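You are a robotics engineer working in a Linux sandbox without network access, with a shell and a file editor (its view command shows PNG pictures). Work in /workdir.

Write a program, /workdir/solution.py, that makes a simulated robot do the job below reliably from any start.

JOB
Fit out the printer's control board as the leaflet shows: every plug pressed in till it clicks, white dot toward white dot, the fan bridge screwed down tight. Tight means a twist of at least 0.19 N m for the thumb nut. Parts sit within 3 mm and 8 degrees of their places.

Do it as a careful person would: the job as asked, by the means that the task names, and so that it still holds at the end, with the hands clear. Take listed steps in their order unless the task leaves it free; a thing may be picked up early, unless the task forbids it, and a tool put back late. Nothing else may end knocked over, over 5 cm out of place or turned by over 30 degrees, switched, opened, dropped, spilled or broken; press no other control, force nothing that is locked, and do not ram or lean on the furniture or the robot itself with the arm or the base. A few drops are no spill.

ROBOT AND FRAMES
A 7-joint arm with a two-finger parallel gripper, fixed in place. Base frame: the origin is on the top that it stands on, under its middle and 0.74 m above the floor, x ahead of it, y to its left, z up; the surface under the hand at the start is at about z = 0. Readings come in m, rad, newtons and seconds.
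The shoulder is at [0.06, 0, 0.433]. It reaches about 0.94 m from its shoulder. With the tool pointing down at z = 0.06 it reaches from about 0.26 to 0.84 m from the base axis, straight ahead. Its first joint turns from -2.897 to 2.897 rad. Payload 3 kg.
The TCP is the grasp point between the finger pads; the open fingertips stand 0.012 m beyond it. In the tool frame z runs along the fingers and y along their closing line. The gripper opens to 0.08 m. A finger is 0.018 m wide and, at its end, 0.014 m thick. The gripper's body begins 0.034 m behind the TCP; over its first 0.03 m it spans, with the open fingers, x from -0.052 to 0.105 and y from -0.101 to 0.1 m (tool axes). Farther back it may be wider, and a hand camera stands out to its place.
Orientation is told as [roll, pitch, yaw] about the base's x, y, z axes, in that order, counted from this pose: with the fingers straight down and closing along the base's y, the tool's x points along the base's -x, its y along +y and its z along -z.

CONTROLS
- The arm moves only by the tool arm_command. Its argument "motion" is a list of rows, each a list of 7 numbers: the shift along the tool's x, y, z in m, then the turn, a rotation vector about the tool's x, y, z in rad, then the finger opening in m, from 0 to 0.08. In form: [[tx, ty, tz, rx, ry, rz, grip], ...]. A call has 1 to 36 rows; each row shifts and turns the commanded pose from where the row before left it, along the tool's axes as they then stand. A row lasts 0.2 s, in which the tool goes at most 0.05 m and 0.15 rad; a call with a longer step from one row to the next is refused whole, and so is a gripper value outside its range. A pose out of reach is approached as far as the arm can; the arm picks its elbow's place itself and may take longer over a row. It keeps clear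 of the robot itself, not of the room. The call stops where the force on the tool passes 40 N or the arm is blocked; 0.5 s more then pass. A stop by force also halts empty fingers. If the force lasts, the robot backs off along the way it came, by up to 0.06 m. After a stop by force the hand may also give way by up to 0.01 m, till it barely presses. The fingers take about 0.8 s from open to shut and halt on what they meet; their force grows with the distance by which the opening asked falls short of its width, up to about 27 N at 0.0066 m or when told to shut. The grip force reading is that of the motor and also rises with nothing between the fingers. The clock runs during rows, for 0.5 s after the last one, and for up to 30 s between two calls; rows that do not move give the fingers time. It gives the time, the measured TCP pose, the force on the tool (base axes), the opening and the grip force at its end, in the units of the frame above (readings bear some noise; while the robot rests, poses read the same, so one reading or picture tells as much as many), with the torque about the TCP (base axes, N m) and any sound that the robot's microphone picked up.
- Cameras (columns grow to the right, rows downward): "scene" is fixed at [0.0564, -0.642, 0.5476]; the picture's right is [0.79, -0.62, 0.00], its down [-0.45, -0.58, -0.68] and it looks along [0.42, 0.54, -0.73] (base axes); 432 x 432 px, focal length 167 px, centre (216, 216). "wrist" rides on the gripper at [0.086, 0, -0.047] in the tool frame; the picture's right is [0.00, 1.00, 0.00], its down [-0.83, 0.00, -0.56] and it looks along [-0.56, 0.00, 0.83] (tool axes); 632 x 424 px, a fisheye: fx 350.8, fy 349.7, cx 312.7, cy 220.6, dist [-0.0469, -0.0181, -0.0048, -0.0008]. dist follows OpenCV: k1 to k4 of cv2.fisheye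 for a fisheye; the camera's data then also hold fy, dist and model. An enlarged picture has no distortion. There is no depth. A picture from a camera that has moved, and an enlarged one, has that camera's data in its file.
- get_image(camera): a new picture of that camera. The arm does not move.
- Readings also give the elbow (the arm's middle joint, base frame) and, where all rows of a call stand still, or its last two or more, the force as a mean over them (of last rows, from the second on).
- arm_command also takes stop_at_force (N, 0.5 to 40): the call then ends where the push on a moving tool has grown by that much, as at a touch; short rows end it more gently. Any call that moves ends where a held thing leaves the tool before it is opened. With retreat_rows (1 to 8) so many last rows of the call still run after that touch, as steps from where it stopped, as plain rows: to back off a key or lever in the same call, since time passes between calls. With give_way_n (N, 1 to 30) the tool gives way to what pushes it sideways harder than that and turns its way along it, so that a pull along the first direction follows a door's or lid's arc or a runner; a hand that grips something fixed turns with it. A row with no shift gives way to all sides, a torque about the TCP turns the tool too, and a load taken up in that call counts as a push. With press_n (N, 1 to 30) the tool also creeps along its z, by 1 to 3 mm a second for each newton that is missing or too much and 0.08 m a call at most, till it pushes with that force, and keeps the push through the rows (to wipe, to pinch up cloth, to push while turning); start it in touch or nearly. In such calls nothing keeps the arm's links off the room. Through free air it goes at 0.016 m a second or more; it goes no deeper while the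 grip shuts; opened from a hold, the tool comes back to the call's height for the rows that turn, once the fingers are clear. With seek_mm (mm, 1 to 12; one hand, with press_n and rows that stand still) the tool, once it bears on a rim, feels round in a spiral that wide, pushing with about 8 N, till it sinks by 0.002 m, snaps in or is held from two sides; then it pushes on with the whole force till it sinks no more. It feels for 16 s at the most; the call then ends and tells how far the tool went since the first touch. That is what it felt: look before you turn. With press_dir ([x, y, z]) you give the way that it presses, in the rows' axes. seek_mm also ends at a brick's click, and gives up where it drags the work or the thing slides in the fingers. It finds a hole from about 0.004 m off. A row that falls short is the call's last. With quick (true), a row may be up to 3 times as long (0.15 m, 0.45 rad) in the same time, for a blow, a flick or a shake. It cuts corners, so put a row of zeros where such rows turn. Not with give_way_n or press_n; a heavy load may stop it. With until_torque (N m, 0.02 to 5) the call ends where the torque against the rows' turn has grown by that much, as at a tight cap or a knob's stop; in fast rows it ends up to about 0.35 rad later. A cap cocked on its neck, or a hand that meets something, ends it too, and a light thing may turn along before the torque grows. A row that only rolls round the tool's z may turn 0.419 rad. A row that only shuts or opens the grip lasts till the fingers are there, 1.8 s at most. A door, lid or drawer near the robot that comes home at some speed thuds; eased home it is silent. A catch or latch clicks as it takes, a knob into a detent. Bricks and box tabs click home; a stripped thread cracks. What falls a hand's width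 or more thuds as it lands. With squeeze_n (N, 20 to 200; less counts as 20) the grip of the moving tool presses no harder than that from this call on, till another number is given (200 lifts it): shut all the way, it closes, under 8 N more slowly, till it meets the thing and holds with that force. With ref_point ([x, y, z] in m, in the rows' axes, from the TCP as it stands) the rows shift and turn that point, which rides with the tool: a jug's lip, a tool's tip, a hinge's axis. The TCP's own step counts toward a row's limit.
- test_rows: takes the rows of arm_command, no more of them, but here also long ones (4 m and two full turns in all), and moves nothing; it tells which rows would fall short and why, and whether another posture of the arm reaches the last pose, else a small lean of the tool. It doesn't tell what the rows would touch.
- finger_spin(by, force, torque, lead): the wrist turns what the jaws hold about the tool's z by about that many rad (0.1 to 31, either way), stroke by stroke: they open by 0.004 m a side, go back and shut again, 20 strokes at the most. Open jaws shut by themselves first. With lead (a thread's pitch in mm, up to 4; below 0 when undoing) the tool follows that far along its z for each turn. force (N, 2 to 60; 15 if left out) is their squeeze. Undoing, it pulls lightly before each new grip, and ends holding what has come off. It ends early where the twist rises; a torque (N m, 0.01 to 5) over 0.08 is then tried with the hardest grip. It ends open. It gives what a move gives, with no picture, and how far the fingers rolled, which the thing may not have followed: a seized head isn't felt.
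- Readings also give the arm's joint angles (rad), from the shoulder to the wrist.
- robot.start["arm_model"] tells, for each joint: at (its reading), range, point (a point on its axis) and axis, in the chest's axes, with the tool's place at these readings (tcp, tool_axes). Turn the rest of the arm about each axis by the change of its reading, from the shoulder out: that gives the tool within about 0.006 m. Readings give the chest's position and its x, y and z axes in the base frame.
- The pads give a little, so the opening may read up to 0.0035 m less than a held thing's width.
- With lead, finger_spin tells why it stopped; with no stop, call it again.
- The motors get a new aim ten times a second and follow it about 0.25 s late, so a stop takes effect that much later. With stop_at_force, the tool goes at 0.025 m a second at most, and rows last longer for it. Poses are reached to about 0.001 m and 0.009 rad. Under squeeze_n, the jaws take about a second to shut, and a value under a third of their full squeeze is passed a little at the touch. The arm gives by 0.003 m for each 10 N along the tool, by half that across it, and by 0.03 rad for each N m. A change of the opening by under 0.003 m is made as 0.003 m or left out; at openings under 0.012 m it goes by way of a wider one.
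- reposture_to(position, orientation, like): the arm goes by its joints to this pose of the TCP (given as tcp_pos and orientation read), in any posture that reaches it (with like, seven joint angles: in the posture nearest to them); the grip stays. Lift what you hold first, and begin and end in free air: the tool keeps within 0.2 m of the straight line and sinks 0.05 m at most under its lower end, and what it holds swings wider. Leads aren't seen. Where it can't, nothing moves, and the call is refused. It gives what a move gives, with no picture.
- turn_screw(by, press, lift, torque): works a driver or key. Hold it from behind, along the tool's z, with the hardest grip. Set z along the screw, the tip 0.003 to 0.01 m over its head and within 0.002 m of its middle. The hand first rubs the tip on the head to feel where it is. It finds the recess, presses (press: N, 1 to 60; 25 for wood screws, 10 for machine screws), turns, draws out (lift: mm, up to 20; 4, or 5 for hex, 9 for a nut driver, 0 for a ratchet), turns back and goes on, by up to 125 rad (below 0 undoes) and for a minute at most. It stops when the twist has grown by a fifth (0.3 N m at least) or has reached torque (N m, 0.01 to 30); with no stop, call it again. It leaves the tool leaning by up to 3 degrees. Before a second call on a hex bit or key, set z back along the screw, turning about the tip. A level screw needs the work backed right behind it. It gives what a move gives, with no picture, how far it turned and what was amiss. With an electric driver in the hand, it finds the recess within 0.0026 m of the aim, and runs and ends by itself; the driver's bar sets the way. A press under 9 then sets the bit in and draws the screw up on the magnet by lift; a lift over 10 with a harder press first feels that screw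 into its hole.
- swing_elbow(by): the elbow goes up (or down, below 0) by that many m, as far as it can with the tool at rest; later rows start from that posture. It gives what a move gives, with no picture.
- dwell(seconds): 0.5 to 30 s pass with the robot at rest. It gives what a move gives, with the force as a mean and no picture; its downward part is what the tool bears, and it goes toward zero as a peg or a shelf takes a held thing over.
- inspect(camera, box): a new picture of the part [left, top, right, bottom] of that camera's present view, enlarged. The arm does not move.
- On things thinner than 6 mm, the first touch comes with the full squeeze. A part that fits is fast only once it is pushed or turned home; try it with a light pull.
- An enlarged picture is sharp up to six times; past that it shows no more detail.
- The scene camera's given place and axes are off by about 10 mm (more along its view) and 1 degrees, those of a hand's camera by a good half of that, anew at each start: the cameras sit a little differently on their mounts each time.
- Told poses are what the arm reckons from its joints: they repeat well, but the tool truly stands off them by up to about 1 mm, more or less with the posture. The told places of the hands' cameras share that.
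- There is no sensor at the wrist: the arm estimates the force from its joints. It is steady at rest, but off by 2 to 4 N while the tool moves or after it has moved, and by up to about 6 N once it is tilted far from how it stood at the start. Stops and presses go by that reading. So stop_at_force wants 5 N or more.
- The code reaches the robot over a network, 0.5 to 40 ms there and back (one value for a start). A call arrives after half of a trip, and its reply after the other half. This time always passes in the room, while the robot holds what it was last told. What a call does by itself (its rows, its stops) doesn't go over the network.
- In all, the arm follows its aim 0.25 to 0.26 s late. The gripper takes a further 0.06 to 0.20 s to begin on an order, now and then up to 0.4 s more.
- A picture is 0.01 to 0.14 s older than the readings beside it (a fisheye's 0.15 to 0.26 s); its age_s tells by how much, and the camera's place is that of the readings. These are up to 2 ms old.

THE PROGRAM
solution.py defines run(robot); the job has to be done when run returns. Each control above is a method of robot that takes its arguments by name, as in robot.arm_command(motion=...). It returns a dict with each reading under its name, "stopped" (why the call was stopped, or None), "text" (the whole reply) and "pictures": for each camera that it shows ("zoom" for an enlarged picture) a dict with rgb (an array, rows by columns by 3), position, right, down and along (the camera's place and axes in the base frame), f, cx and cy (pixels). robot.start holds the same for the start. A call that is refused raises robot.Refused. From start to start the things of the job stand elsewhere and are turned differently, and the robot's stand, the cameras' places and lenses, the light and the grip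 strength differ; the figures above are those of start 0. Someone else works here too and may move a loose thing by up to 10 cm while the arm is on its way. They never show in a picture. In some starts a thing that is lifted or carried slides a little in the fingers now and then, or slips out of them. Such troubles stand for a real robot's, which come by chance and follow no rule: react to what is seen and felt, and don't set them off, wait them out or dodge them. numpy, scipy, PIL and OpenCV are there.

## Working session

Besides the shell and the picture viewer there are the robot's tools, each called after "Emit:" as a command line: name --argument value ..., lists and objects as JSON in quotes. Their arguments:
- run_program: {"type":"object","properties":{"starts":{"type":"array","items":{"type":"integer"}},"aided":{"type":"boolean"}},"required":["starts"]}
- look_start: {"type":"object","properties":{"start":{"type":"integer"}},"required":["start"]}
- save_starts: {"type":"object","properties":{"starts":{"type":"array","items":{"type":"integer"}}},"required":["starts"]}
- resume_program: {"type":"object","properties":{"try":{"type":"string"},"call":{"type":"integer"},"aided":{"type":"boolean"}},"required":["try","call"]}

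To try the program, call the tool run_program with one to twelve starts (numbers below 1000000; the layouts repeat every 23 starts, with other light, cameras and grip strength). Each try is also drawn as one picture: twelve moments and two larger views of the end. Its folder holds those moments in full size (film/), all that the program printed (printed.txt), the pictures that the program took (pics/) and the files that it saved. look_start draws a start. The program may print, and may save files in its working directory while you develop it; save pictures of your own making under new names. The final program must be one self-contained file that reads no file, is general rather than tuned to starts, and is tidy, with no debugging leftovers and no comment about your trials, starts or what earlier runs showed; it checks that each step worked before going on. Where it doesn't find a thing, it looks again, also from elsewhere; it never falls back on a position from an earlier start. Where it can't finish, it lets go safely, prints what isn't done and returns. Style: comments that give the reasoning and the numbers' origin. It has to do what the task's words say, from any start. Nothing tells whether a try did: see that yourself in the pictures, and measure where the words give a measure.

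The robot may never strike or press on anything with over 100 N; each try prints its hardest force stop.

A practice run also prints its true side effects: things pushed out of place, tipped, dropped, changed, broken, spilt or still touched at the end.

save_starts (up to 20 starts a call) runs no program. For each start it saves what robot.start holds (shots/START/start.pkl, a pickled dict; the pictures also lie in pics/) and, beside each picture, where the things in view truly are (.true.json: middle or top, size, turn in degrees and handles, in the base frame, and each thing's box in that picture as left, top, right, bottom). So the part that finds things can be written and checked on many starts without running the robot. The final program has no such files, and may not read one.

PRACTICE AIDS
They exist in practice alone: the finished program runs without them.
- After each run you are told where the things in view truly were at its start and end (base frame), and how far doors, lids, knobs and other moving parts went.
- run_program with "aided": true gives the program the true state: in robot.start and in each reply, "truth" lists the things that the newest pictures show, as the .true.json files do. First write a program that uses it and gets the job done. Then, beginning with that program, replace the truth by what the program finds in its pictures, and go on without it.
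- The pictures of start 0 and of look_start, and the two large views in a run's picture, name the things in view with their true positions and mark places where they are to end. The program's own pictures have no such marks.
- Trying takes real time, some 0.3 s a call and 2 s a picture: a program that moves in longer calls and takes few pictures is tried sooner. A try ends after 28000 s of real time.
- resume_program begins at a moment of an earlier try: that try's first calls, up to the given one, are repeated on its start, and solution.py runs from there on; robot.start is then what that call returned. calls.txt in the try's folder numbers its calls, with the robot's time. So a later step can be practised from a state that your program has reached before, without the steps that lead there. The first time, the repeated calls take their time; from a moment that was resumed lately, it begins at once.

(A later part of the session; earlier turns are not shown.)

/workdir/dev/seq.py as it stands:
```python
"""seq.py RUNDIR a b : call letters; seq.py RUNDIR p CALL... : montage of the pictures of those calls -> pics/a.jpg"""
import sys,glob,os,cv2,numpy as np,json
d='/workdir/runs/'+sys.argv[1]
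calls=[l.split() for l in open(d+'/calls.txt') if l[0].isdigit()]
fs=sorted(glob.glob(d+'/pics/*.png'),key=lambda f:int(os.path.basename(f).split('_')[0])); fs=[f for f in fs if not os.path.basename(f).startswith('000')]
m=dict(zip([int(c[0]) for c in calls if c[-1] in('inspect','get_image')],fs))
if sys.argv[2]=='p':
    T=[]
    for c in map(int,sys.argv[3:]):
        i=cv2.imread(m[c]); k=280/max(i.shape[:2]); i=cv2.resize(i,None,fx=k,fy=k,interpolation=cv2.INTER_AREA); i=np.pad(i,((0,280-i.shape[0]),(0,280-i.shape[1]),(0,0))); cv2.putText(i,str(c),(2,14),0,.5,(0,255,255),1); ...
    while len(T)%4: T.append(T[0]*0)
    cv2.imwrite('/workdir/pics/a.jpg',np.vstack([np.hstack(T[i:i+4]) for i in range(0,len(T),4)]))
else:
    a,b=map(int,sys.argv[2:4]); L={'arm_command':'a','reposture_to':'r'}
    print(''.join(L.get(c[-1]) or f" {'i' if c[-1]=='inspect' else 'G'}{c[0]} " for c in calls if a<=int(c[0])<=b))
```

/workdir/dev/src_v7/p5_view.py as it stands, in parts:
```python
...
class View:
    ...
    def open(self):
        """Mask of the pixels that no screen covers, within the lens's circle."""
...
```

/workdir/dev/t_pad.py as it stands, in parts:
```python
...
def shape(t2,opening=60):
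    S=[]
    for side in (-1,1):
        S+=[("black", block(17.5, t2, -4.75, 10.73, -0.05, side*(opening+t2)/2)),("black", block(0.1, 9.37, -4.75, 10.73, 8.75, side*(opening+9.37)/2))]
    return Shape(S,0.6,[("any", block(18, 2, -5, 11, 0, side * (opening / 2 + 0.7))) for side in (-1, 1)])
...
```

Emit:
run_program --starts '[183,184,186,187,188,189,190,191,192,193,194,195]'

```text
start 183: the program ran to its end; ended at 1546 s after 987 calls; force stops 0; side effects: none; picture: runs/066_start183/film.png
truly, at the start (base frame, m): fan bridge middle [0.5, 0.068, 0.007], turned 0.0 degrees; white spacer middle [0.299, 0.035, 0.017], turned 30.0 degrees; white spacer middle [0.76, -0.072, 0.017], turned 72.0 degrees; blue motor driver middle [0.42, 0.305, 0.008], turned 78.0 degrees; blue motor driver middle [0.364, -0.05, 0.008], turned -25.0 degrees; blue motor driver middle [0.301, -0.037, 0.008], turned 165.0 degrees; blue motor driver middle [0.311, 0.301, 0.008], turned 17.0 degrees; gold motor driver middle [0.382, 0.116, 0.012], turned -49.0 degrees; green terminal plug middle [0.883, 0.0, 0.008], turned -1.0 degrees; green terminal plug middle [0.778, 0.1, 0.014], turned -136.0 degrees; green terminal plug middle [0.712, 0.252, 0.008], turned -23.0 degrees; red fuse middle [0.6, 0.002, 0.003], turned 86.0 degrees; yellow fuse middle [0.586, 0.105, 0.005], turned -90.0 degrees; orange relay middle [0.538, 0.104, 0.011], turned -97.0 degrees; wireless module middle [0.822, 0.133, 0.026], turned 2.0 degrees; teal firmware stick middle [0.8, 0.062, 0.027], turned 2.0 degrees
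truly, at the end (base frame, m): fan bridge middle [0.501, 0.235, 0.052], turned 0.0 degrees; blue motor driver middle [0.436, 0.235, 0.023], turned 0.0 degrees; blue motor driver middle [0.5, 0.235, 0.023], turned 0.0 degrees; blue motor driver middle [0.468, 0.235, 0.023], turned 1.0 degrees; green terminal plug middle [0.46, 0.16, 0.022], turned 0.0 degrees; green terminal plug middle [0.434, 0.16, 0.022], turned 0.0 degrees; green terminal plug middle [0.408, 0.16, 0.023], turned 0.0 degrees; red fuse middle [0.488, 0.16, 0.021], turned -1.0 degrees; yellow fuse middle [0.51, 0.16, 0.021], turned 0.0 degrees; orange relay middle [0.538, 0.16, 0.023], turned 0.0 degrees; wireless module middle [0.568, 0.16, 0.031], turned 0.0 degrees; teal firmware stick middle [0.594, 0.16, 0.032], turned 0.0 degrees; thumb nut middle [0.404, 0.235, 0.056], turned -98.0 degrees; thumb nut middle [0.596, 0.235, 0.056], turned 10.0 degrees; plug holder middle [0.753, 0.095, 0.006], turned 2.0 degrees; leaflet middle [0.407, 0.471, 0.133], turned 13.0 degrees

start 184: the program ran to its end; ended at 1567 s after 960 calls; force stops 0; side effects: none; picture: runs/066_start184/film.png
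truly, at the start (base frame, m): fan bridge middle [0.331, -0.376, 0.007], turned -45.0 degrees; white spacer middle [0.411, -0.045, 0.017], turned -120.0 degrees; white spacer middle [0.495, -0.465, 0.017], turned 52.0 degrees; blue motor driver middle [0.222, -0.271, 0.008], turned 120.0 degrees; blue motor driver middle [0.339, -0.178, 0.011], turned 153.0 degrees; blue motor driver middle [0.293, -0.046, 0.008], turned -70.0 degrees; blue motor driver middle [0.171, -0.203, 0.014], turned -59.0 degrees; gold motor driver middle [0.371, -0.142, 0.009], turned 135.0 degrees; green terminal plug middle [0.233, -0.466, 0.008], turned 148.0 degrees; green terminal plug middle [0.577, -0.649, 0.008], turned -82.0 degrees; green terminal plug middle [0.288, -0.58, 0.008], turned -158.0 degrees; red fuse middle [0.477, -0.518, 0.003], turned -81.0 degrees; yellow fuse middle [0.536, -0.25, 0.003], turned 57.0 degrees; orange relay middle [0.245, 0.028, 0.009], turned 149.0 degrees; wireless module middle [0.694, -0.477, 0.026], turned -50.0 degrees; teal firmware stick middle [0.625, -0.502, 0.027], turned -50.0 degrees
truly, at the end (base frame, m): fan bridge middle [0.449, -0.258, 0.052], turned -45.0 degrees; white spacer middle [0.517, -0.326, 0.028], turned 45.0 degrees; blue motor driver middle [0.449, -0.258, 0.023], turned -45.0 degrees; blue motor driver middle [0.404, -0.213, 0.023], turned -45.0 degrees; blue motor driver middle [0.426, -0.235, 0.023], turned -45.0 degrees; green terminal plug middle [0.331, -0.246, 0.023], turned -44.0 degrees; green terminal plug middle [0.368, -0.283, 0.023], turned -45.0 degrees; green terminal plug middle [0.349, -0.264, 0.022], turned -45.0 degrees; red fuse middle [0.388, -0.303, 0.021], turned -44.0 degrees; yellow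 fuse middle [0.403, -0.318, 0.022], turned -44.0 degrees; orange relay middle [0.423, -0.338, 0.023], turned -43.0 degrees; wireless module middle [0.444, -0.359, 0.031], turned -44.0 degrees; teal firmware stick middle [0.463, -0.378, 0.032], turned -45.0 degrees; thumb nut middle [0.517, -0.326, 0.056], turned -120.0 degrees; thumb nut middle [0.381, -0.19, 0.056], turned -136.0 degrees; plug holder middle [0.623, -0.445, 0.006], turned -50.0 degrees

start 186: the program ran to its end; ended at 1498 s after 926 calls; force stops 0; side effects: none; picture: runs/066_start186/film.png
truly, at the start (base frame, m): fan bridge middle [0.366, -0.27, 0.007], turned -45.0 degrees; white spacer middle [0.452, -0.383, 0.017], turned -154.0 degrees; white spacer middle [0.628, -0.174, 0.017], turned 142.0 degrees; blue motor driver middle [0.378, 0.074, 0.008], turned -59.0 degrees; blue motor driver middle [0.377, -0.372, 0.008], turned 80.0 degrees; blue motor driver middle [0.5, -0.047, 0.008], turned -106.0 degrees; blue motor driver middle [0.218, -0.122, 0.008], turned 165.0 degrees; gold motor driver middle [0.3, -0.364, 0.008], turned -95.0 degrees; green terminal plug middle [0.632, -0.239, 0.008], turned -46.0 degrees; green terminal plug middle [0.471, -0.423, 0.008], turned -123.0 degrees; green terminal plug middle [0.729, -0.245, 0.008], turned 79.0 degrees; red fuse middle [0.706, -0.468, 0.005], turned -87.0 degrees; yellow fuse middle [0.513, -0.386, 0.003], turned -148.0 degrees; orange relay middle [0.168, -0.138, 0.009], turned 21.0 degrees; wireless module middle [0.713, -0.414, 0.026], turned -46.0 degrees; teal firmware stick middle [0.645, -0.444, 0.027], turned -46.0 degrees
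truly, at the end (base frame, m): fan bridge middle [0.484, -0.152, 0.052], turned -45.0 degrees; white spacer middle [0.553, -0.22, 0.028], turned -115.0 degrees; green terminal plug middle [0.366, -0.14, 0.022], turned -44.0 degrees; green terminal plug middle [0.385, -0.158, 0.022], turned -46.0 degrees; green terminal plug middle [0.403, -0.177, 0.022], turned -45.0 degrees; red fuse middle [0.423, -0.196, 0.022], turned -46.0 degrees; yellow fuse middle [0.438, -0.212, 0.022], turned -45.0 degrees; orange relay middle [0.458, -0.232, 0.023], turned -45.0 degrees; wireless module middle [0.479, -0.253, 0.031], turned -45.0 degrees; teal firmware stick middle [0.498, -0.271, 0.032], turned -45.0 degrees; thumb nut middle [0.417, -0.084, 0.056], turned 131.0 degrees; thumb nut middle [0.552, -0.22, 0.056], turned 16.0 degrees; plug holder middle [0.639, -0.386, 0.006], turned -46.0 degrees; leaflet middle [0.557, 0.106, 0.133], turned -47.0 degrees; driver holder middle [0.255, -0.014, 0.006], turned -45.0 degrees

start 187: the program ran to its end; ended at 1375 s after 865 calls; force stops 0; side effects: none; picture: runs/066_start187/film.png
truly, at the start (base frame, m): fan bridge middle [0.383, 0.151, 0.007], turned 3.0 degrees; white spacer middle [0.395, 0.092, 0.017], turned 43.0 degrees; white spacer middle [0.517, 0.418, 0.017], turned 123.0 degrees; blue motor driver middle [0.368, 0.383, 0.012], turned 175.0 degrees; blue motor driver middle [0.348, 0.058, 0.008], turned -81.0 degrees; blue motor driver middle [0.239, 0.401, 0.008], turned 105.0 degrees; blue motor driver middle [0.148, 0.414, 0.008], turned -130.0 degrees; gold motor driver middle [0.274, 0.321, 0.012], turned -93.0 degrees; green terminal plug middle [0.546, 0.017, 0.008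], turned 0.0 degrees; green terminal plug middle [0.521, 0.378, 0.012], turned 17.0 degrees; green terminal plug middle [0.62, 0.323, 0.014], turned 139.0 degrees; red fuse middle [0.566, 0.269, 0.009], turned -174.0 degrees; yellow fuse middle [0.785, 0.244, 0.003], turned -28.0 degrees; orange relay middle [0.285, 0.064, 0.009], turned 125.0 degrees; wireless module middle [0.73, 0.305, 0.026], turned 0.0 degrees; teal firmware stick middle [0.705, 0.235, 0.027], turned 0.0 degrees
truly, at the end (base frame, m): fan bridge middle [0.401, 0.335, 0.052], turned 0.0 degrees; blue motor driver middle [0.336, 0.335, 0.023], turned 0.0 degrees; blue motor driver middle [0.368, 0.335, 0.023], turned 0.0 degrees; blue motor driver middle [0.4, 0.335, 0.023], turned 1.0 degrees; green terminal plug middle [0.36, 0.26, 0.023], turned 0.0 degrees; green terminal plug middle [0.308, 0.26, 0.023], turned 0.0 degrees; green terminal plug middle [0.334, 0.26, 0.022], turned 1.0 degrees; red fuse middle [0.388, 0.26, 0.021], turned -1.0 degrees; yellow fuse middle [0.41, 0.26, 0.021], turned -1.0 degrees; orange relay middle [0.438, 0.26, 0.023], turned 0.0 degrees; wireless module middle [0.468, 0.259, 0.031], turned -1.0 degrees; teal firmware stick middle [0.494, 0.26, 0.032], turned 1.0 degrees; thumb nut middle [0.304, 0.335, 0.056], turned -6.0 degrees; thumb nut middle [0.496, 0.335, 0.056], turned 153.0 degrees; plug holder middle [0.66, 0.27, 0.006], turned 0.0 degrees; leaflet middle [0.496, 0.577, 0.133], turned -3.0 degrees

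start 188: the program ran to its end; ended at 1501 s after 953 calls; force stops 0; side effects: none; picture: runs/066_start188/film.png
truly, at the start (base frame, m): fan bridge middle [0.405, -0.234, 0.007], turned -45.0 degrees; white spacer middle [0.242, -0.07, 0.017], turned 125.0 degrees; white spacer middle [0.626, -0.411, 0.017], turned 58.0 degrees; blue motor driver middle [0.408, 0.109, 0.008], turned -177.0 degrees; blue motor driver middle [0.519, 0.007, 0.008], turned 7.0 degrees; blue motor driver middle [0.281, -0.301, 0.008], turned -85.0 degrees; blue motor driver middle [0.471, 0.074, 0.008], turned 38.0 degrees; gold motor driver middle [0.192, -0.128, 0.008], turned 132.0 degrees; green terminal plug middle [0.348, -0.36, 0.008], turned -157.0 degrees; green terminal plug middle [0.503, -0.566, 0.008], turned 26.0 degrees; green terminal plug middle [0.571, -0.355, 0.008], turned 22.0 degrees; red fuse middle [0.668, -0.463, 0.003], turned -159.0 degrees; yellow fuse middle [0.543, -0.313, 0.003], turned 46.0 degrees; orange relay middle [0.379, 0.066, 0.009], turned -48.0 degrees; wireless module middle [0.781, -0.365, 0.026], turned -44.0 degrees; teal firmware stick middle [0.714, -0.398, 0.027], turned -44.0 degrees
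truly, at the end (base frame, m): fan bridge middle [0.52, -0.116, 0.052], turned -45.0 degrees; white spacer middle [0.588, -0.185, 0.028], turned 96.0 degrees; green terminal plug middle [0.402, -0.105, 0.022], turned -46.0 degrees; green terminal plug middle [0.439, -0.142, 0.023], turned -44.0 degrees; green terminal plug middle [0.42, -0.123, 0.022], turned -45.0 degrees; red fuse middle [0.458, -0.161, 0.021], turned 134.0 degrees; yellow fuse middle [0.474, -0.177, 0.021], turned -45.0 degrees; orange relay middle [0.494, -0.196, 0.023], turned -44.0 degrees; wireless module middle [0.515, -0.217, 0.031], turned -45.0 degrees; teal firmware stick middle [0.533, -0.235, 0.033], turned -45.0 degrees; thumb nut middle [0.452, -0.049, 0.056], turned -92.0 degrees; thumb nut middle [0.588, -0.184, 0.056], turned -99.0 degrees; leaflet middle [0.759, -0.004, 0.133], turned -39.0 degrees; plug holder middle [0.706, -0.341, 0.006], turned -44.0 degrees; driver holder middle [0.29, 0.021, 0.006], turned -45.0 degrees

start 189: the program ran to its end; ended at 1414 s after 865 calls; force stops 1, the hardest at 40 N; side effects: none; picture: runs/066_start189/film.png
truly, at the start (base frame, m): fan bridge middle [0.472, 0.305, 0.007], turned -135.0 degrees; white spacer middle [0.531, 0.483, 0.017], turned -27.0 degrees; white spacer middle [0.249, 0.09, 0.017], turned -50.0 degrees; blue motor driver middle [0.633, 0.537, 0.008], turned -23.0 degrees; blue motor driver middle [0.476, 0.421, 0.008], turned 92.0 degrees; blue motor driver middle [0.786, 0.328, 0.008], turned -75.0 degrees; blue motor driver middle [0.554, 0.338, 0.009], turned 142.0 degrees; gold motor driver middle [0.579, 0.419, 0.008], turned -45.0 degrees; green terminal plug middle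 [0.335, -0.127, 0.008], turned -16.0 degrees; green terminal plug middle [0.457, -0.037, 0.008], turned 168.0 degrees; green terminal plug middle [0.233, -0.072, 0.008], turned -171.0 degrees; red fuse middle [0.349, 0.274, 0.003], turned 80.0 degrees; yellow fuse middle [0.402, 0.17, 0.003], turned 146.0 degrees; orange relay middle [0.359, 0.339, 0.009], turned 145.0 degrees; wireless module middle [0.336, -0.025, 0.026], turned -135.0 degrees; teal firmware stick middle [0.304, 0.042, 0.027], turned -135.0 degrees
truly, at the end (base frame, m): fan bridge middle [0.59, 0.188, 0.052], turned -135.0 degrees; white spacer middle [0.523, 0.12, 0.028], turned -169.0 degrees; green terminal plug middle [0.584, 0.287, 0.022], turned -135.0 degrees; green terminal plug middle [0.602, 0.305, 0.023], turned -135.0 degrees; green terminal plug middle [0.566, 0.269, 0.022], turned -136.0 degrees; red fuse middle [0.546, 0.249, 0.022], turned -135.0 degrees; yellow fuse middle [0.53, 0.233, 0.021], turned 44.0 degrees; orange relay middle [0.511, 0.214, 0.023], turned -136.0 degrees; wireless module middle [0.489, 0.193, 0.031], turned -135.0 degrees; teal firmware stick middle [0.471, 0.174, 0.032], turned -135.0 degrees; thumb nut middle [0.523, 0.119, 0.056], turned -63.0 degrees; plug holder middle [0.361, 0.049, 0.006], turned -135.0 degrees; leaflet middle [0.805, 0.053, 0.133], turned -126.0 degrees; driver holder middle [0.728, 0.417, 0.006], turned -135.0 degrees

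start 190: the program ran to its end; ended at 1519 s after 958 calls; force stops 0; side effects: none; picture: runs/066_start190/film.png
truly, at the start (base frame, m): fan bridge middle [0.344, 0.092, 0.007], turned -86.0 degrees; white spacer middle [0.467, 0.103, 0.017], turned -8.0 degrees; white spacer middle [0.603, 0.391, 0.017], turned -34.0 degrees; blue motor driver middle [0.191, 0.387, 0.008], turned 134.0 degrees; blue motor driver middle [-0.014, 0.324, 0.008], turned 161.0 degrees; blue motor driver middle [0.08, 0.368, 0.008], turned 177.0 degrees; blue motor driver middle [0.24, 0.159, 0.008], turned 148.0 degrees; gold motor driver middle [0.265, 0.238, 0.011], turned 144.0 degrees; green terminal plug middle [0.809, 0.186, 0.008], turned -10.0 degrees; green terminal plug middle [0.517, 0.159, 0.008], turned -170.0 degrees; green terminal plug middle [0.681, 0.157, 0.008], turned -86.0 degrees; red fuse middle [0.366, 0.385, 0.007], turned -84.0 degrees; yellow fuse middle [0.596, 0.116, 0.003], turned -119.0 degrees; orange relay middle [0.254, 0.316, 0.009], turned -174.0 degrees; wireless module middle [0.726, 0.297, 0.026], turned -5.0 degrees; teal firmware stick middle [0.696, 0.229, 0.027], turned -5.0 degrees
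truly, at the end (base frame, m): fan bridge middle [0.401, 0.335, 0.052], turned 0.0 degrees; blue motor driver middle [0.336, 0.335, 0.023], turned 0.0 degrees; blue motor driver middle [0.4, 0.335, 0.023], turned 0.0 degrees; blue motor driver middle [0.368, 0.335, 0.023], turned 0.0 degrees; green terminal plug middle [0.36, 0.26, 0.022], turned 1.0 degrees; green terminal plug middle [0.308, 0.26, 0.023], turned 0.0 degrees; green terminal plug middle [0.334, 0.26, 0.022], turned 0.0 degrees; red fuse middle [0.388, 0.26, 0.021], turned -1.0 degrees; yellow fuse middle [0.41, 0.26, 0.021], turned -1.0 degrees; orange relay middle [0.438, 0.26, 0.023], turned 0.0 degrees; wireless module middle [0.469, 0.26, 0.031], turned 0.0 degrees; teal firmware stick middle [0.494, 0.26, 0.032], turned 1.0 degrees; thumb nut middle [0.304, 0.335, 0.056], turned -24.0 degrees; thumb nut middle [0.496, 0.335, 0.056], turned -15.0 degrees; plug holder middle [0.654, 0.268, 0.006], turned -5.0 degrees; leaflet middle [0.403, 0.569, 0.133], turned 13.0 degrees

start 191: the program ran to its end; ended at 1500 s after 916 calls; force stops 0; side effects: none; picture: runs/066_start191/film.png
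truly, at the start (base frame, m): fan bridge middle [0.0, -0.4, 0.007], turned 2.0 degrees; white spacer middle [0.359, -0.192, 0.017], turned -14.0 degrees; white spacer middle [0.176, -0.657, 0.017], turned -147.0 degrees; blue motor driver middle [0.203, -0.256, 0.015], turned -142.0 degrees; blue motor driver middle [0.077, -0.236, 0.008], turned 103.0 degrees; blue motor driver middle [0.331, -0.285, 0.008], turned -165.0 degrees; blue motor driver middle [0.138, -0.259, 0.014], turned 99.0 degrees; gold motor driver middle [0.347, -0.374, 0.009], turned -32.0 degrees; green terminal plug middle [0.345, -0.566, 0.009], turned 0.0 degrees; green terminal plug middle [0.303, -0.788, 0.014], turned -29.0 degrees; green terminal plug middle [0.089, -0.763, 0.008], turned -166.0 degrees; red fuse middle [0.193, -0.618, 0.003], turned 179.0 degrees; yellow fuse middle [0.075, -0.601, 0.003], turned 36.0 degrees; orange relay middle [0.264, -0.213, 0.012], turned -3.0 degrees; wireless module middle [0.355, -0.774, 0.026], turned -81.0 degrees; teal firmware stick middle [0.282, -0.761, 0.027], turned -81.0 degrees
truly, at the end (base frame, m): fan bridge middle [0.285, -0.449, 0.052], turned 90.0 degrees; blue motor driver middle [0.285, -0.482, 0.023], turned -90.0 degrees; blue motor driver middle [0.285, -0.45, 0.023], turned -90.0 degrees; gold motor driver middle [0.285, -0.514, 0.023], turned -90.0 degrees; green terminal plug middle [0.21, -0.358, 0.023], turned -91.0 degrees; green terminal plug middle [0.21, -0.41, 0.023], turned -89.0 degrees; green terminal plug middle [0.21, -0.384, 0.023], turned -89.0 degrees; red fuse middle [0.21, -0.438, 0.021], turned -91.0 degrees; yellow fuse middle [0.21, -0.46, 0.021], turned -91.0 degrees; orange relay middle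 [0.21, -0.488, 0.023], turned -90.0 degrees; wireless module middle [0.21, -0.518, 0.031], turned -89.0 degrees; teal firmware stick middle [0.21, -0.544, 0.033], turned -90.0 degrees; thumb nut middle [0.285, -0.354, 0.056], turned -54.0 degrees; thumb nut middle [0.285, -0.546, 0.056], turned -51.0 degrees; plug holder middle [0.309, -0.71, 0.006], turned -81.0 degrees; leaflet middle [0.511, -0.333, 0.133], turned -85.0 degrees

start 192: the program ran to its end; ended at 1521 s after 939 calls; force stops 0; side effects: none; picture: runs/066_start192/film.png
truly, at the start (base frame, m): fan bridge middle [0.394, -0.485, 0.007], turned 141.0 degrees; white spacer middle [0.368, 0.008, 0.017], turned -55.0 degrees; white spacer middle [0.832, -0.349, 0.017], turned 90.0 degrees; blue motor driver middle [0.51, -0.041, 0.008], turned 118.0 degrees; blue motor driver middle [0.274, -0.216, 0.008], turned -105.0 degrees; blue motor driver middle [0.39, 0.092, 0.008], turned -148.0 degrees; blue motor driver middle [0.473, 0.006, 0.008], turned -35.0 degrees; gold motor driver middle [0.15, -0.137, 0.008], turned -134.0 degrees; green terminal plug middle [0.498, -0.351, 0.008], turned 138.0 degrees; green terminal plug middle [0.679, -0.237, 0.008], turned 55.0 degrees; green terminal plug middle [0.692, -0.174, 0.008], turned -116.0 degrees; red fuse middle [0.598, -0.147, 0.003], turned 77.0 degrees; yellow fuse middle [0.381, -0.288, 0.003], turned 28.0 degrees; orange relay middle [0.253, -0.268, 0.009], turned 157.0 degrees; wireless module middle [0.667, -0.437, 0.026], turned -42.0 degrees; teal firmware stick middle [0.602, -0.473, 0.027], turned -42.0 degrees
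truly, at the end (base frame, m): fan bridge middle [0.485, -0.152, 0.052], turned 135.0 degrees; white spacer middle [0.552, -0.219, 0.028], turned -110.0 degrees; green terminal plug middle [0.366, -0.14, 0.023], turned -45.0 degrees; green terminal plug middle [0.385, -0.158, 0.022], turned -46.0 degrees; green terminal plug middle [0.403, -0.177, 0.023], turned -45.0 degrees; red fuse middle [0.423, -0.196, 0.021], turned -44.0 degrees; yellow fuse middle [0.439, -0.212, 0.021], turned -45.0 degrees; orange relay middle [0.458, -0.232, 0.023], turned -45.0 degrees; wireless module middle [0.481, -0.254, 0.031], turned -45.0 degrees; teal firmware stick middle [0.497, -0.271, 0.033], turned -45.0 degrees; thumb nut middle [0.417, -0.084, 0.056], turned -132.0 degrees; thumb nut middle [0.552, -0.22, 0.056], turned -173.0 degrees; plug holder middle [0.591, -0.417, 0.006], turned -42.0 degrees; leaflet middle [0.653, 0.066, 0.133], turned -43.0 degrees; driver holder middle [0.255, -0.014, 0.006], turned -45.0 degrees

start 193: the program ran to its end; ended at 1541 s after 963 calls; force stops 0; side effects: none; picture: runs/066_start193/film.png
truly, at the start (base frame, m): fan bridge middle [0.527, -0.087, 0.007], turned -79.0 degrees; white spacer middle [0.294, 0.252, 0.017], turned 60.0 degrees; white spacer middle [0.631, -0.029, 0.017], turned 163.0 degrees; blue motor driver middle [0.369, -0.027, 0.008], turned 53.0 degrees; blue motor driver middle [0.375, 0.287, 0.008], turned 87.0 degrees; blue motor driver middle [0.41, 0.041, 0.008], turned 143.0 degrees; blue motor driver middle [0.366, 0.093, 0.011], turned 148.0 degrees; gold motor driver middle [0.269, 0.203, 0.008], turned -59.0 degrees; green terminal plug middle [0.662, 0.262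, 0.008], turned 25.0 degrees; green terminal plug middle [0.622, 0.134, 0.012], turned 180.0 degrees; green terminal plug middle [0.642, 0.088, 0.008], turned -126.0 degrees; red fuse middle [0.426, -0.01, 0.003], turned -46.0 degrees; yellow fuse middle [0.803, -0.048, 0.003], turned -69.0 degrees; orange relay middle [0.248, 0.021, 0.015], turned -84.0 degrees; wireless module middle [0.849, 0.157, 0.026], turned -5.0 degrees; teal firmware stick middle [0.818, 0.089, 0.027], turned -5.0 degrees
truly, at the end (base frame, m): fan bridge middle [0.5, 0.185, 0.052], turned 0.0 degrees; blue motor driver middle [0.5, 0.185, 0.023], turned 0.0 degrees; blue motor driver middle [0.436, 0.185, 0.023], turned 0.0 degrees; blue motor driver middle [0.468, 0.185, 0.023], turned 0.0 degrees; green terminal plug middle [0.46, 0.11, 0.023], turned 0.0 degrees; green terminal plug middle [0.408, 0.11, 0.022], turned 0.0 degrees; green terminal plug middle [0.434, 0.11, 0.022], turned 0.0 degrees; red fuse middle [0.488, 0.11, 0.021], turned 0.0 degrees; yellow fuse middle [0.51, 0.11, 0.021], turned 1.0 degrees; orange relay middle [0.538, 0.11, 0.023], turned 0.0 degrees; wireless module middle [0.567, 0.11, 0.031], turned 0.0 degrees; teal firmware stick middle [0.594, 0.11, 0.032], turned 0.0 degrees; thumb nut middle [0.404, 0.185, 0.056], turned -163.0 degrees; thumb nut middle [0.596, 0.185, 0.056], turned 36.0 degrees; leaflet middle [0.571, 0.427, 0.133], turned -6.0 degrees; plug holder middle [0.777, 0.126, 0.006], turned -5.0 degrees

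start 194: the program ran to its end; ended at 1485 s after 907 calls; force stops 0; side effects: none; picture: runs/066_start194/film.png
truly, at the start (base frame, m): fan bridge middle [0.067, -0.435, 0.007], turned -90.0 degrees; white spacer middle [0.026, -0.575, 0.017], turned -57.0 degrees; white spacer middle [0.29, -0.7, 0.017], turned 156.0 degrees; blue motor driver middle [0.391, -0.295, 0.008], turned -98.0 degrees; blue motor driver middle [0.158, -0.303, 0.008], turned 148.0 degrees; blue motor driver middle [0.298, -0.478, 0.011], turned -51.0 degrees; blue motor driver middle [0.174, -0.024, 0.008], turned 46.0 degrees; gold motor driver middle [-0.014, -0.331, 0.008], turned 63.0 degrees; green terminal plug middle [0.066, -0.649, 0.008], turned 174.0 degrees; green terminal plug middle [0.285, -0.613, 0.008], turned -165.0 degrees; green terminal plug middle [-0.105, -0.638, 0.008], turned 43.0 degrees; red fuse middle [0.205, -0.65, 0.009], turned -95.0 degrees; yellow fuse middle [0.12, -0.484, 0.007], turned 178.0 degrees; orange relay middle [0.056, -0.222, 0.009], turned -59.0 degrees; wireless module middle [0.157, -0.78, 0.026], turned -101.0 degrees; teal firmware stick middle [0.094, -0.742, 0.027], turned -101.0 degrees
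truly, at the end (base frame, m): fan bridge middle [0.235, -0.45, 0.052], turned -90.0 degrees; blue motor driver middle [0.235, -0.45, 0.023], turned -91.0 degrees; blue motor driver middle [0.235, -0.418, 0.023], turned -90.0 degrees; blue motor driver middle [0.235, -0.386, 0.023], turned -90.0 degrees; green terminal plug middle [0.16, -0.358, 0.023], turned -90.0 degrees; green terminal plug middle [0.16, -0.384, 0.022], turned -91.0 degrees; green terminal plug middle [0.16, -0.41, 0.022], turned -89.0 degrees; red fuse middle [0.16, -0.438, 0.021], turned -90.0 degrees; yellow fuse middle [0.16, -0.46, 0.021], turned -90.0 degrees; orange relay middle [0.16, -0.488, 0.023], turned -90.0 degrees; wireless module middle [0.16, -0.519, 0.031], turned -90.0 degrees; teal firmware stick middle [0.16, -0.544, 0.033], turned -90.0 degrees; thumb nut middle [0.235, -0.354, 0.056], turned -90.0 degrees; thumb nut middle [0.235, -0.546, 0.056], turned 153.0 degrees; leaflet middle [0.473, -0.566, 0.133], turned -80.0 degrees; plug holder middle [0.137, -0.704, 0.006], turned -101.0 degrees

start 195: the program ran to its end; ended at 1542 s after 969 calls; force stops 1, the hardest at 40 N; side effects: none; picture: runs/066_start195/film.png
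truly, at the start (base frame, m): fan bridge middle [0.384, -0.385, 0.007], turned 123.0 degrees; white spacer middle [0.357, -0.189, 0.017], turned -88.0 degrees; white spacer middle [0.515, -0.376, 0.017], turned 102.0 degrees; blue motor driver middle [0.32, -0.103, 0.013], turned -46.0 degrees; blue motor driver middle [0.478, 0.109, 0.008], turned 166.0 degrees; blue motor driver middle [0.345, 0.148, 0.008], turned -154.0 degrees; blue motor driver middle [0.468, 0.017, 0.008], turned 104.0 degrees; gold motor driver middle [0.457, -0.276, 0.008], turned 36.0 degrees; green terminal plug middle [0.567, -0.369, 0.008], turned 131.0 degrees; green terminal plug middle [0.662, -0.224, 0.012], turned -167.0 degrees; green terminal plug middle [0.735, -0.314, 0.008], turned -121.0 degrees; red fuse middle [0.537, -0.503, 0.003], turned -18.0 degrees; yellow fuse middle [0.781, -0.334, 0.003], turned 38.0 degrees; orange relay middle [0.651, -0.158, 0.011], turned 69.0 degrees; wireless module middle [0.78, -0.45, 0.026], turned -42.0 degrees; teal firmware stick middle [0.714, -0.485, 0.027], turned -42.0 degrees
truly, at the end (base frame, m): fan bridge middle [0.555, -0.152, 0.052], turned 135.0 degrees; white spacer middle [0.623, -0.22, 0.028], turned 112.0 degrees; blue motor driver middle [0.578, -0.175, 0.023], turned -45.0 degrees; green terminal plug middle [0.456, -0.158, 0.022], turned -46.0 degrees; green terminal plug middle [0.437, -0.14, 0.022], turned -45.0 degrees; green terminal plug middle [0.474, -0.177, 0.022], turned -46.0 degrees; red fuse middle [0.493, -0.196, 0.021], turned -46.0 degrees; yellow fuse middle [0.509, -0.212, 0.021], turned 134.0 degrees; orange relay middle [0.529, -0.232, 0.023], turned -44.0 degrees; wireless module middle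 [0.549, -0.252, 0.031], turned -45.0 degrees; teal firmware stick middle [0.569, -0.272, 0.033], turned -44.0 degrees; thumb nut middle [0.487, -0.084, 0.056], turned -109.0 degrees; thumb nut middle [0.623, -0.22, 0.056], turned 109.0 degrees; leaflet middle [0.781, -0.012, 0.133], turned -46.0 degrees; plug holder middle [0.704, -0.429, 0.006], turned -43.0 degrees; driver holder middle [0.281, 0.0, 0.006], turned -45.0 degrees
```

```bash
cd /workdir; cat runs/066*/printed.txt | wc -c; for d in runs/066_*; do b=$(basename $d); echo "$b: $(python dev/seq.py $b 62 2000 | grep -oE '.{0,42} G[0-9]+' | sed 's/  */ /g' | tr '\n' '|')"; done
cat > /tmp/m2.py <<'EOF'
import cv2,glob,numpy as np,sys,os,re
T=[]
for d in sorted(glob.glob('/workdir/runs/066_*')):
    calls=[l.split() for l in open(d+'/calls.txt') if l[0].isdigit()]
    fs=sorted(glob.glob(d+'/pics/*.png'),key=lambda f:int(os.path.basename(f).split('_')[0])); fs=[f for f in fs if not os.path.basename(f).startswith('000')]
    m=dict(zip([int(c[0]) for c in calls if c[-1] in('inspect','get_image')],fs))
    s=''.join(c[-1][0] for c in calls)
    ups=[x.end() for x in re.finditer('iaa+iaa?i',s)]
    i=cv2.imread(m[int(calls[ups[-3]-1][0])]); k=min(500/i.shape[1],330/i.shape[0]); i=cv2.resize(i,None,fx=k,fy=k,interpolation=cv2.INTER_AREA); i=np.pad(i,((0,330-i.shape[0]),(0,500-i.shape[1]),(0,0))); cv2.putText(i,d[-3:],(4,18),0,.6,(0,0,255),2); T.append(i)
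cv2.imwrite('/workdir/pics/a.jpg',np.vstack([np.hstack(T[i:i+3]) for i in range(0,len(T),3)]))
EOF
python /tmp/m2.py
```

```text
0
066_start183: r i559 aa i562 a i564 aaaaaaaarrrraaaaaarr G585|605 aaaaaaaaaaaaaaaaaaaar i627 ar i630 aar G634|
066_start184: rr i128 aaaarrr i136 aaaaarr i144 aaaaaarr G153|
066_start186: 5 aa i98 a i100 aaaaaaaar i110 arr i114 ar G117|a i489 aaaaaaaaaaar i502 arr i506 aaaaaarr G515|
066_start187: 7 a i149 aaaaaar i157 arrr i162 aaaarrraar G173|
066_start188:  i124 aaaarrr i132 aaaaarrr i141 aaaarraar G151|02 arrrr i208 aaaarrr i216 aaaaarr i224 ar G227|aaaaaar i387 arr i391 aaaarr i398 aaaaarrr G407|i533 aaaarrrr i542 aaaaarr i550 aaaarraarr G561| r i563 r G565|aaaaar i767 aaaaaar i775 arr i779 aaaaaarr G788|
066_start189: 1 aa i74 a i76 aaaaaar i84 arr i88 aaaaaar G96|aaaaaar i513 aaaaaar i521 ar i524 aaaaaarr G533|
066_start190: 
066_start191: 
066_start192: aarr i72 aaaarrr i80 aaaaarr i88 aaaaraarr G98|rrr i466 aaaaarr i474 aaaarrr i482 aaaarrr G490|5 aaaarr i792 aa i795 a i797 aaaar i803 ar G806| r i808 rr G811|
066_start193: aaaaarr i69 aaaaraar G78| aaaaaaaaar i235 arr i239 aaaaarrrraaaaaar G256| i257 rr i260 rr i263 rr i266 aaaaaar G274|
066_start194: a i326 aaaaaaaaar i337 ar i340 rrr i344 ar G347|
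066_start195: rr G64|i514 a i516 aaaaaaaaaarr i529 ar i532 aarr G537|01 aaaaaaaaaaaaaaaaaaaaaaaaarr i729 aaaaar G736|
```

View /workdir/pics/a.jpg

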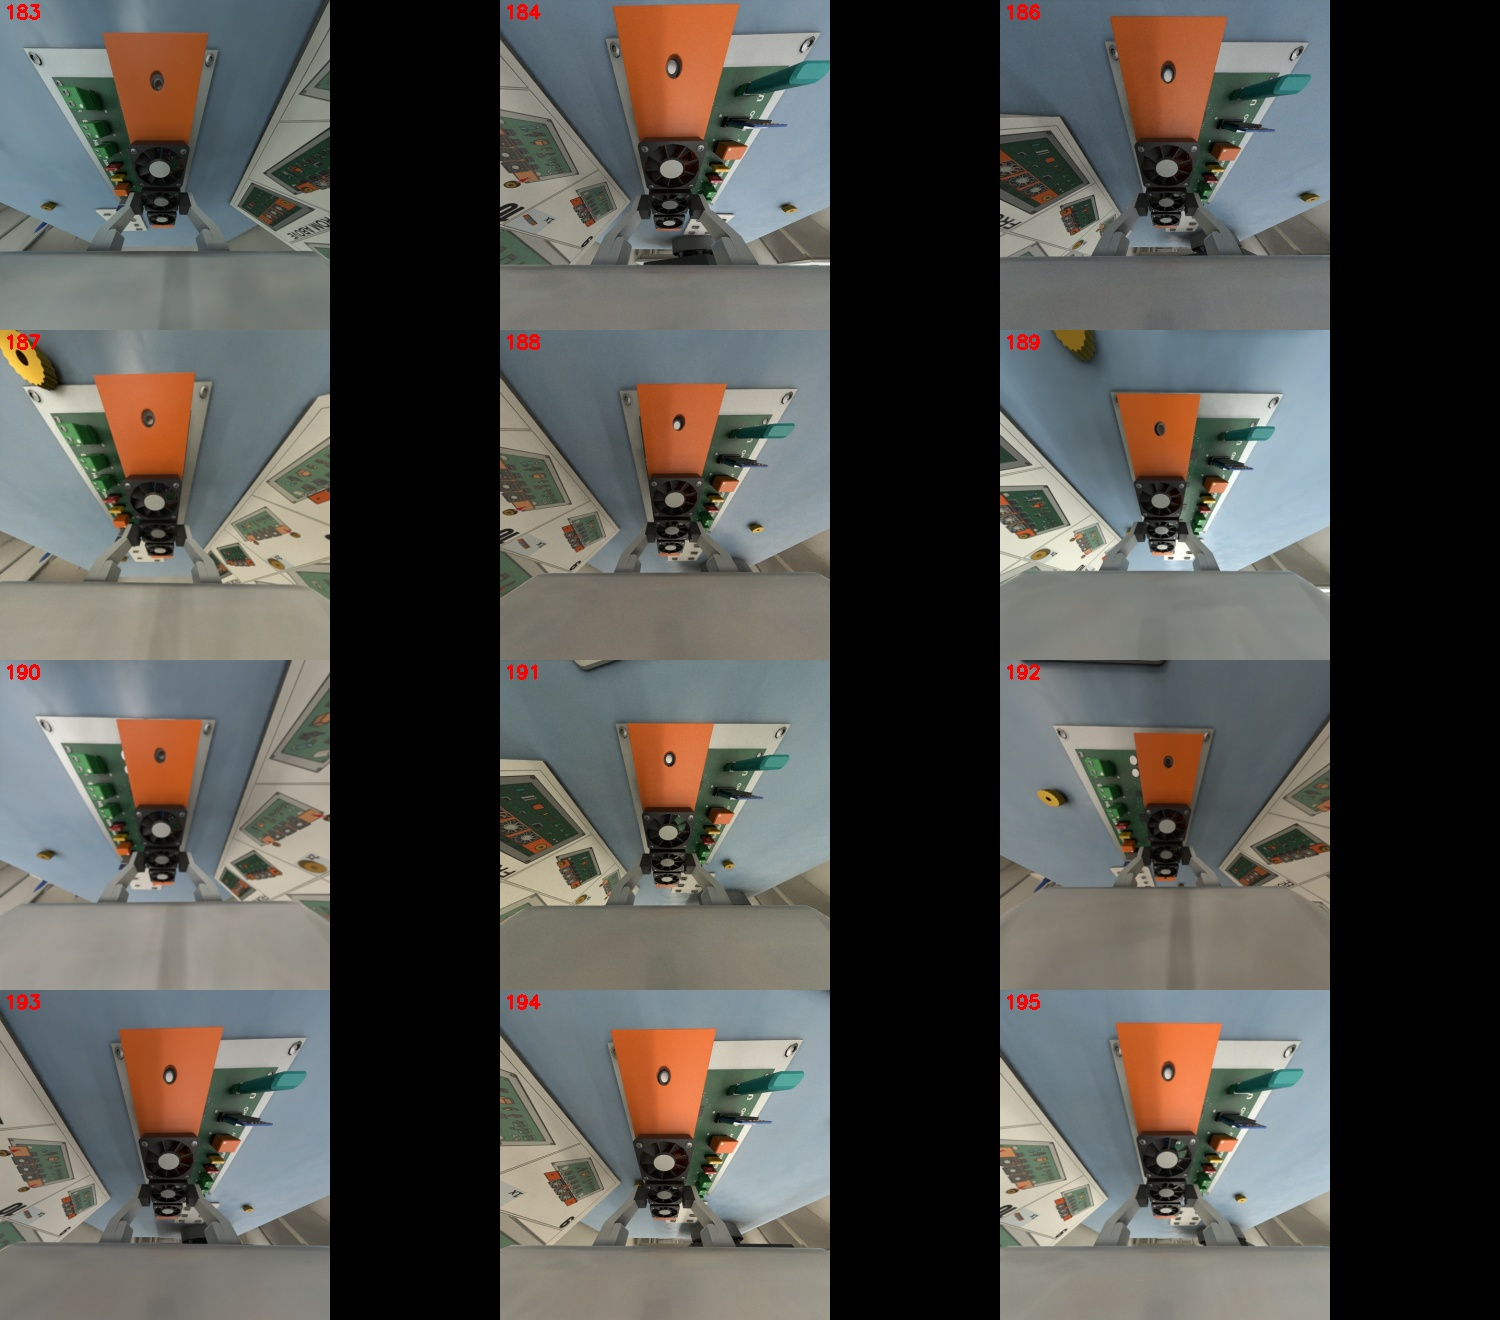

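```bash
cd /workdir && cmp solution.py dev/final_v7.py && echo same && python -c "import ast;ast.parse(open('solution.py').read());print('parses')" && wc -l solution.py && grep -nE "open\(|imwrite|pickle|np\.load|np\.save|truth" solution.py | head
```

```text
same
parses
2553 solution.py
625:    def open(self):
```

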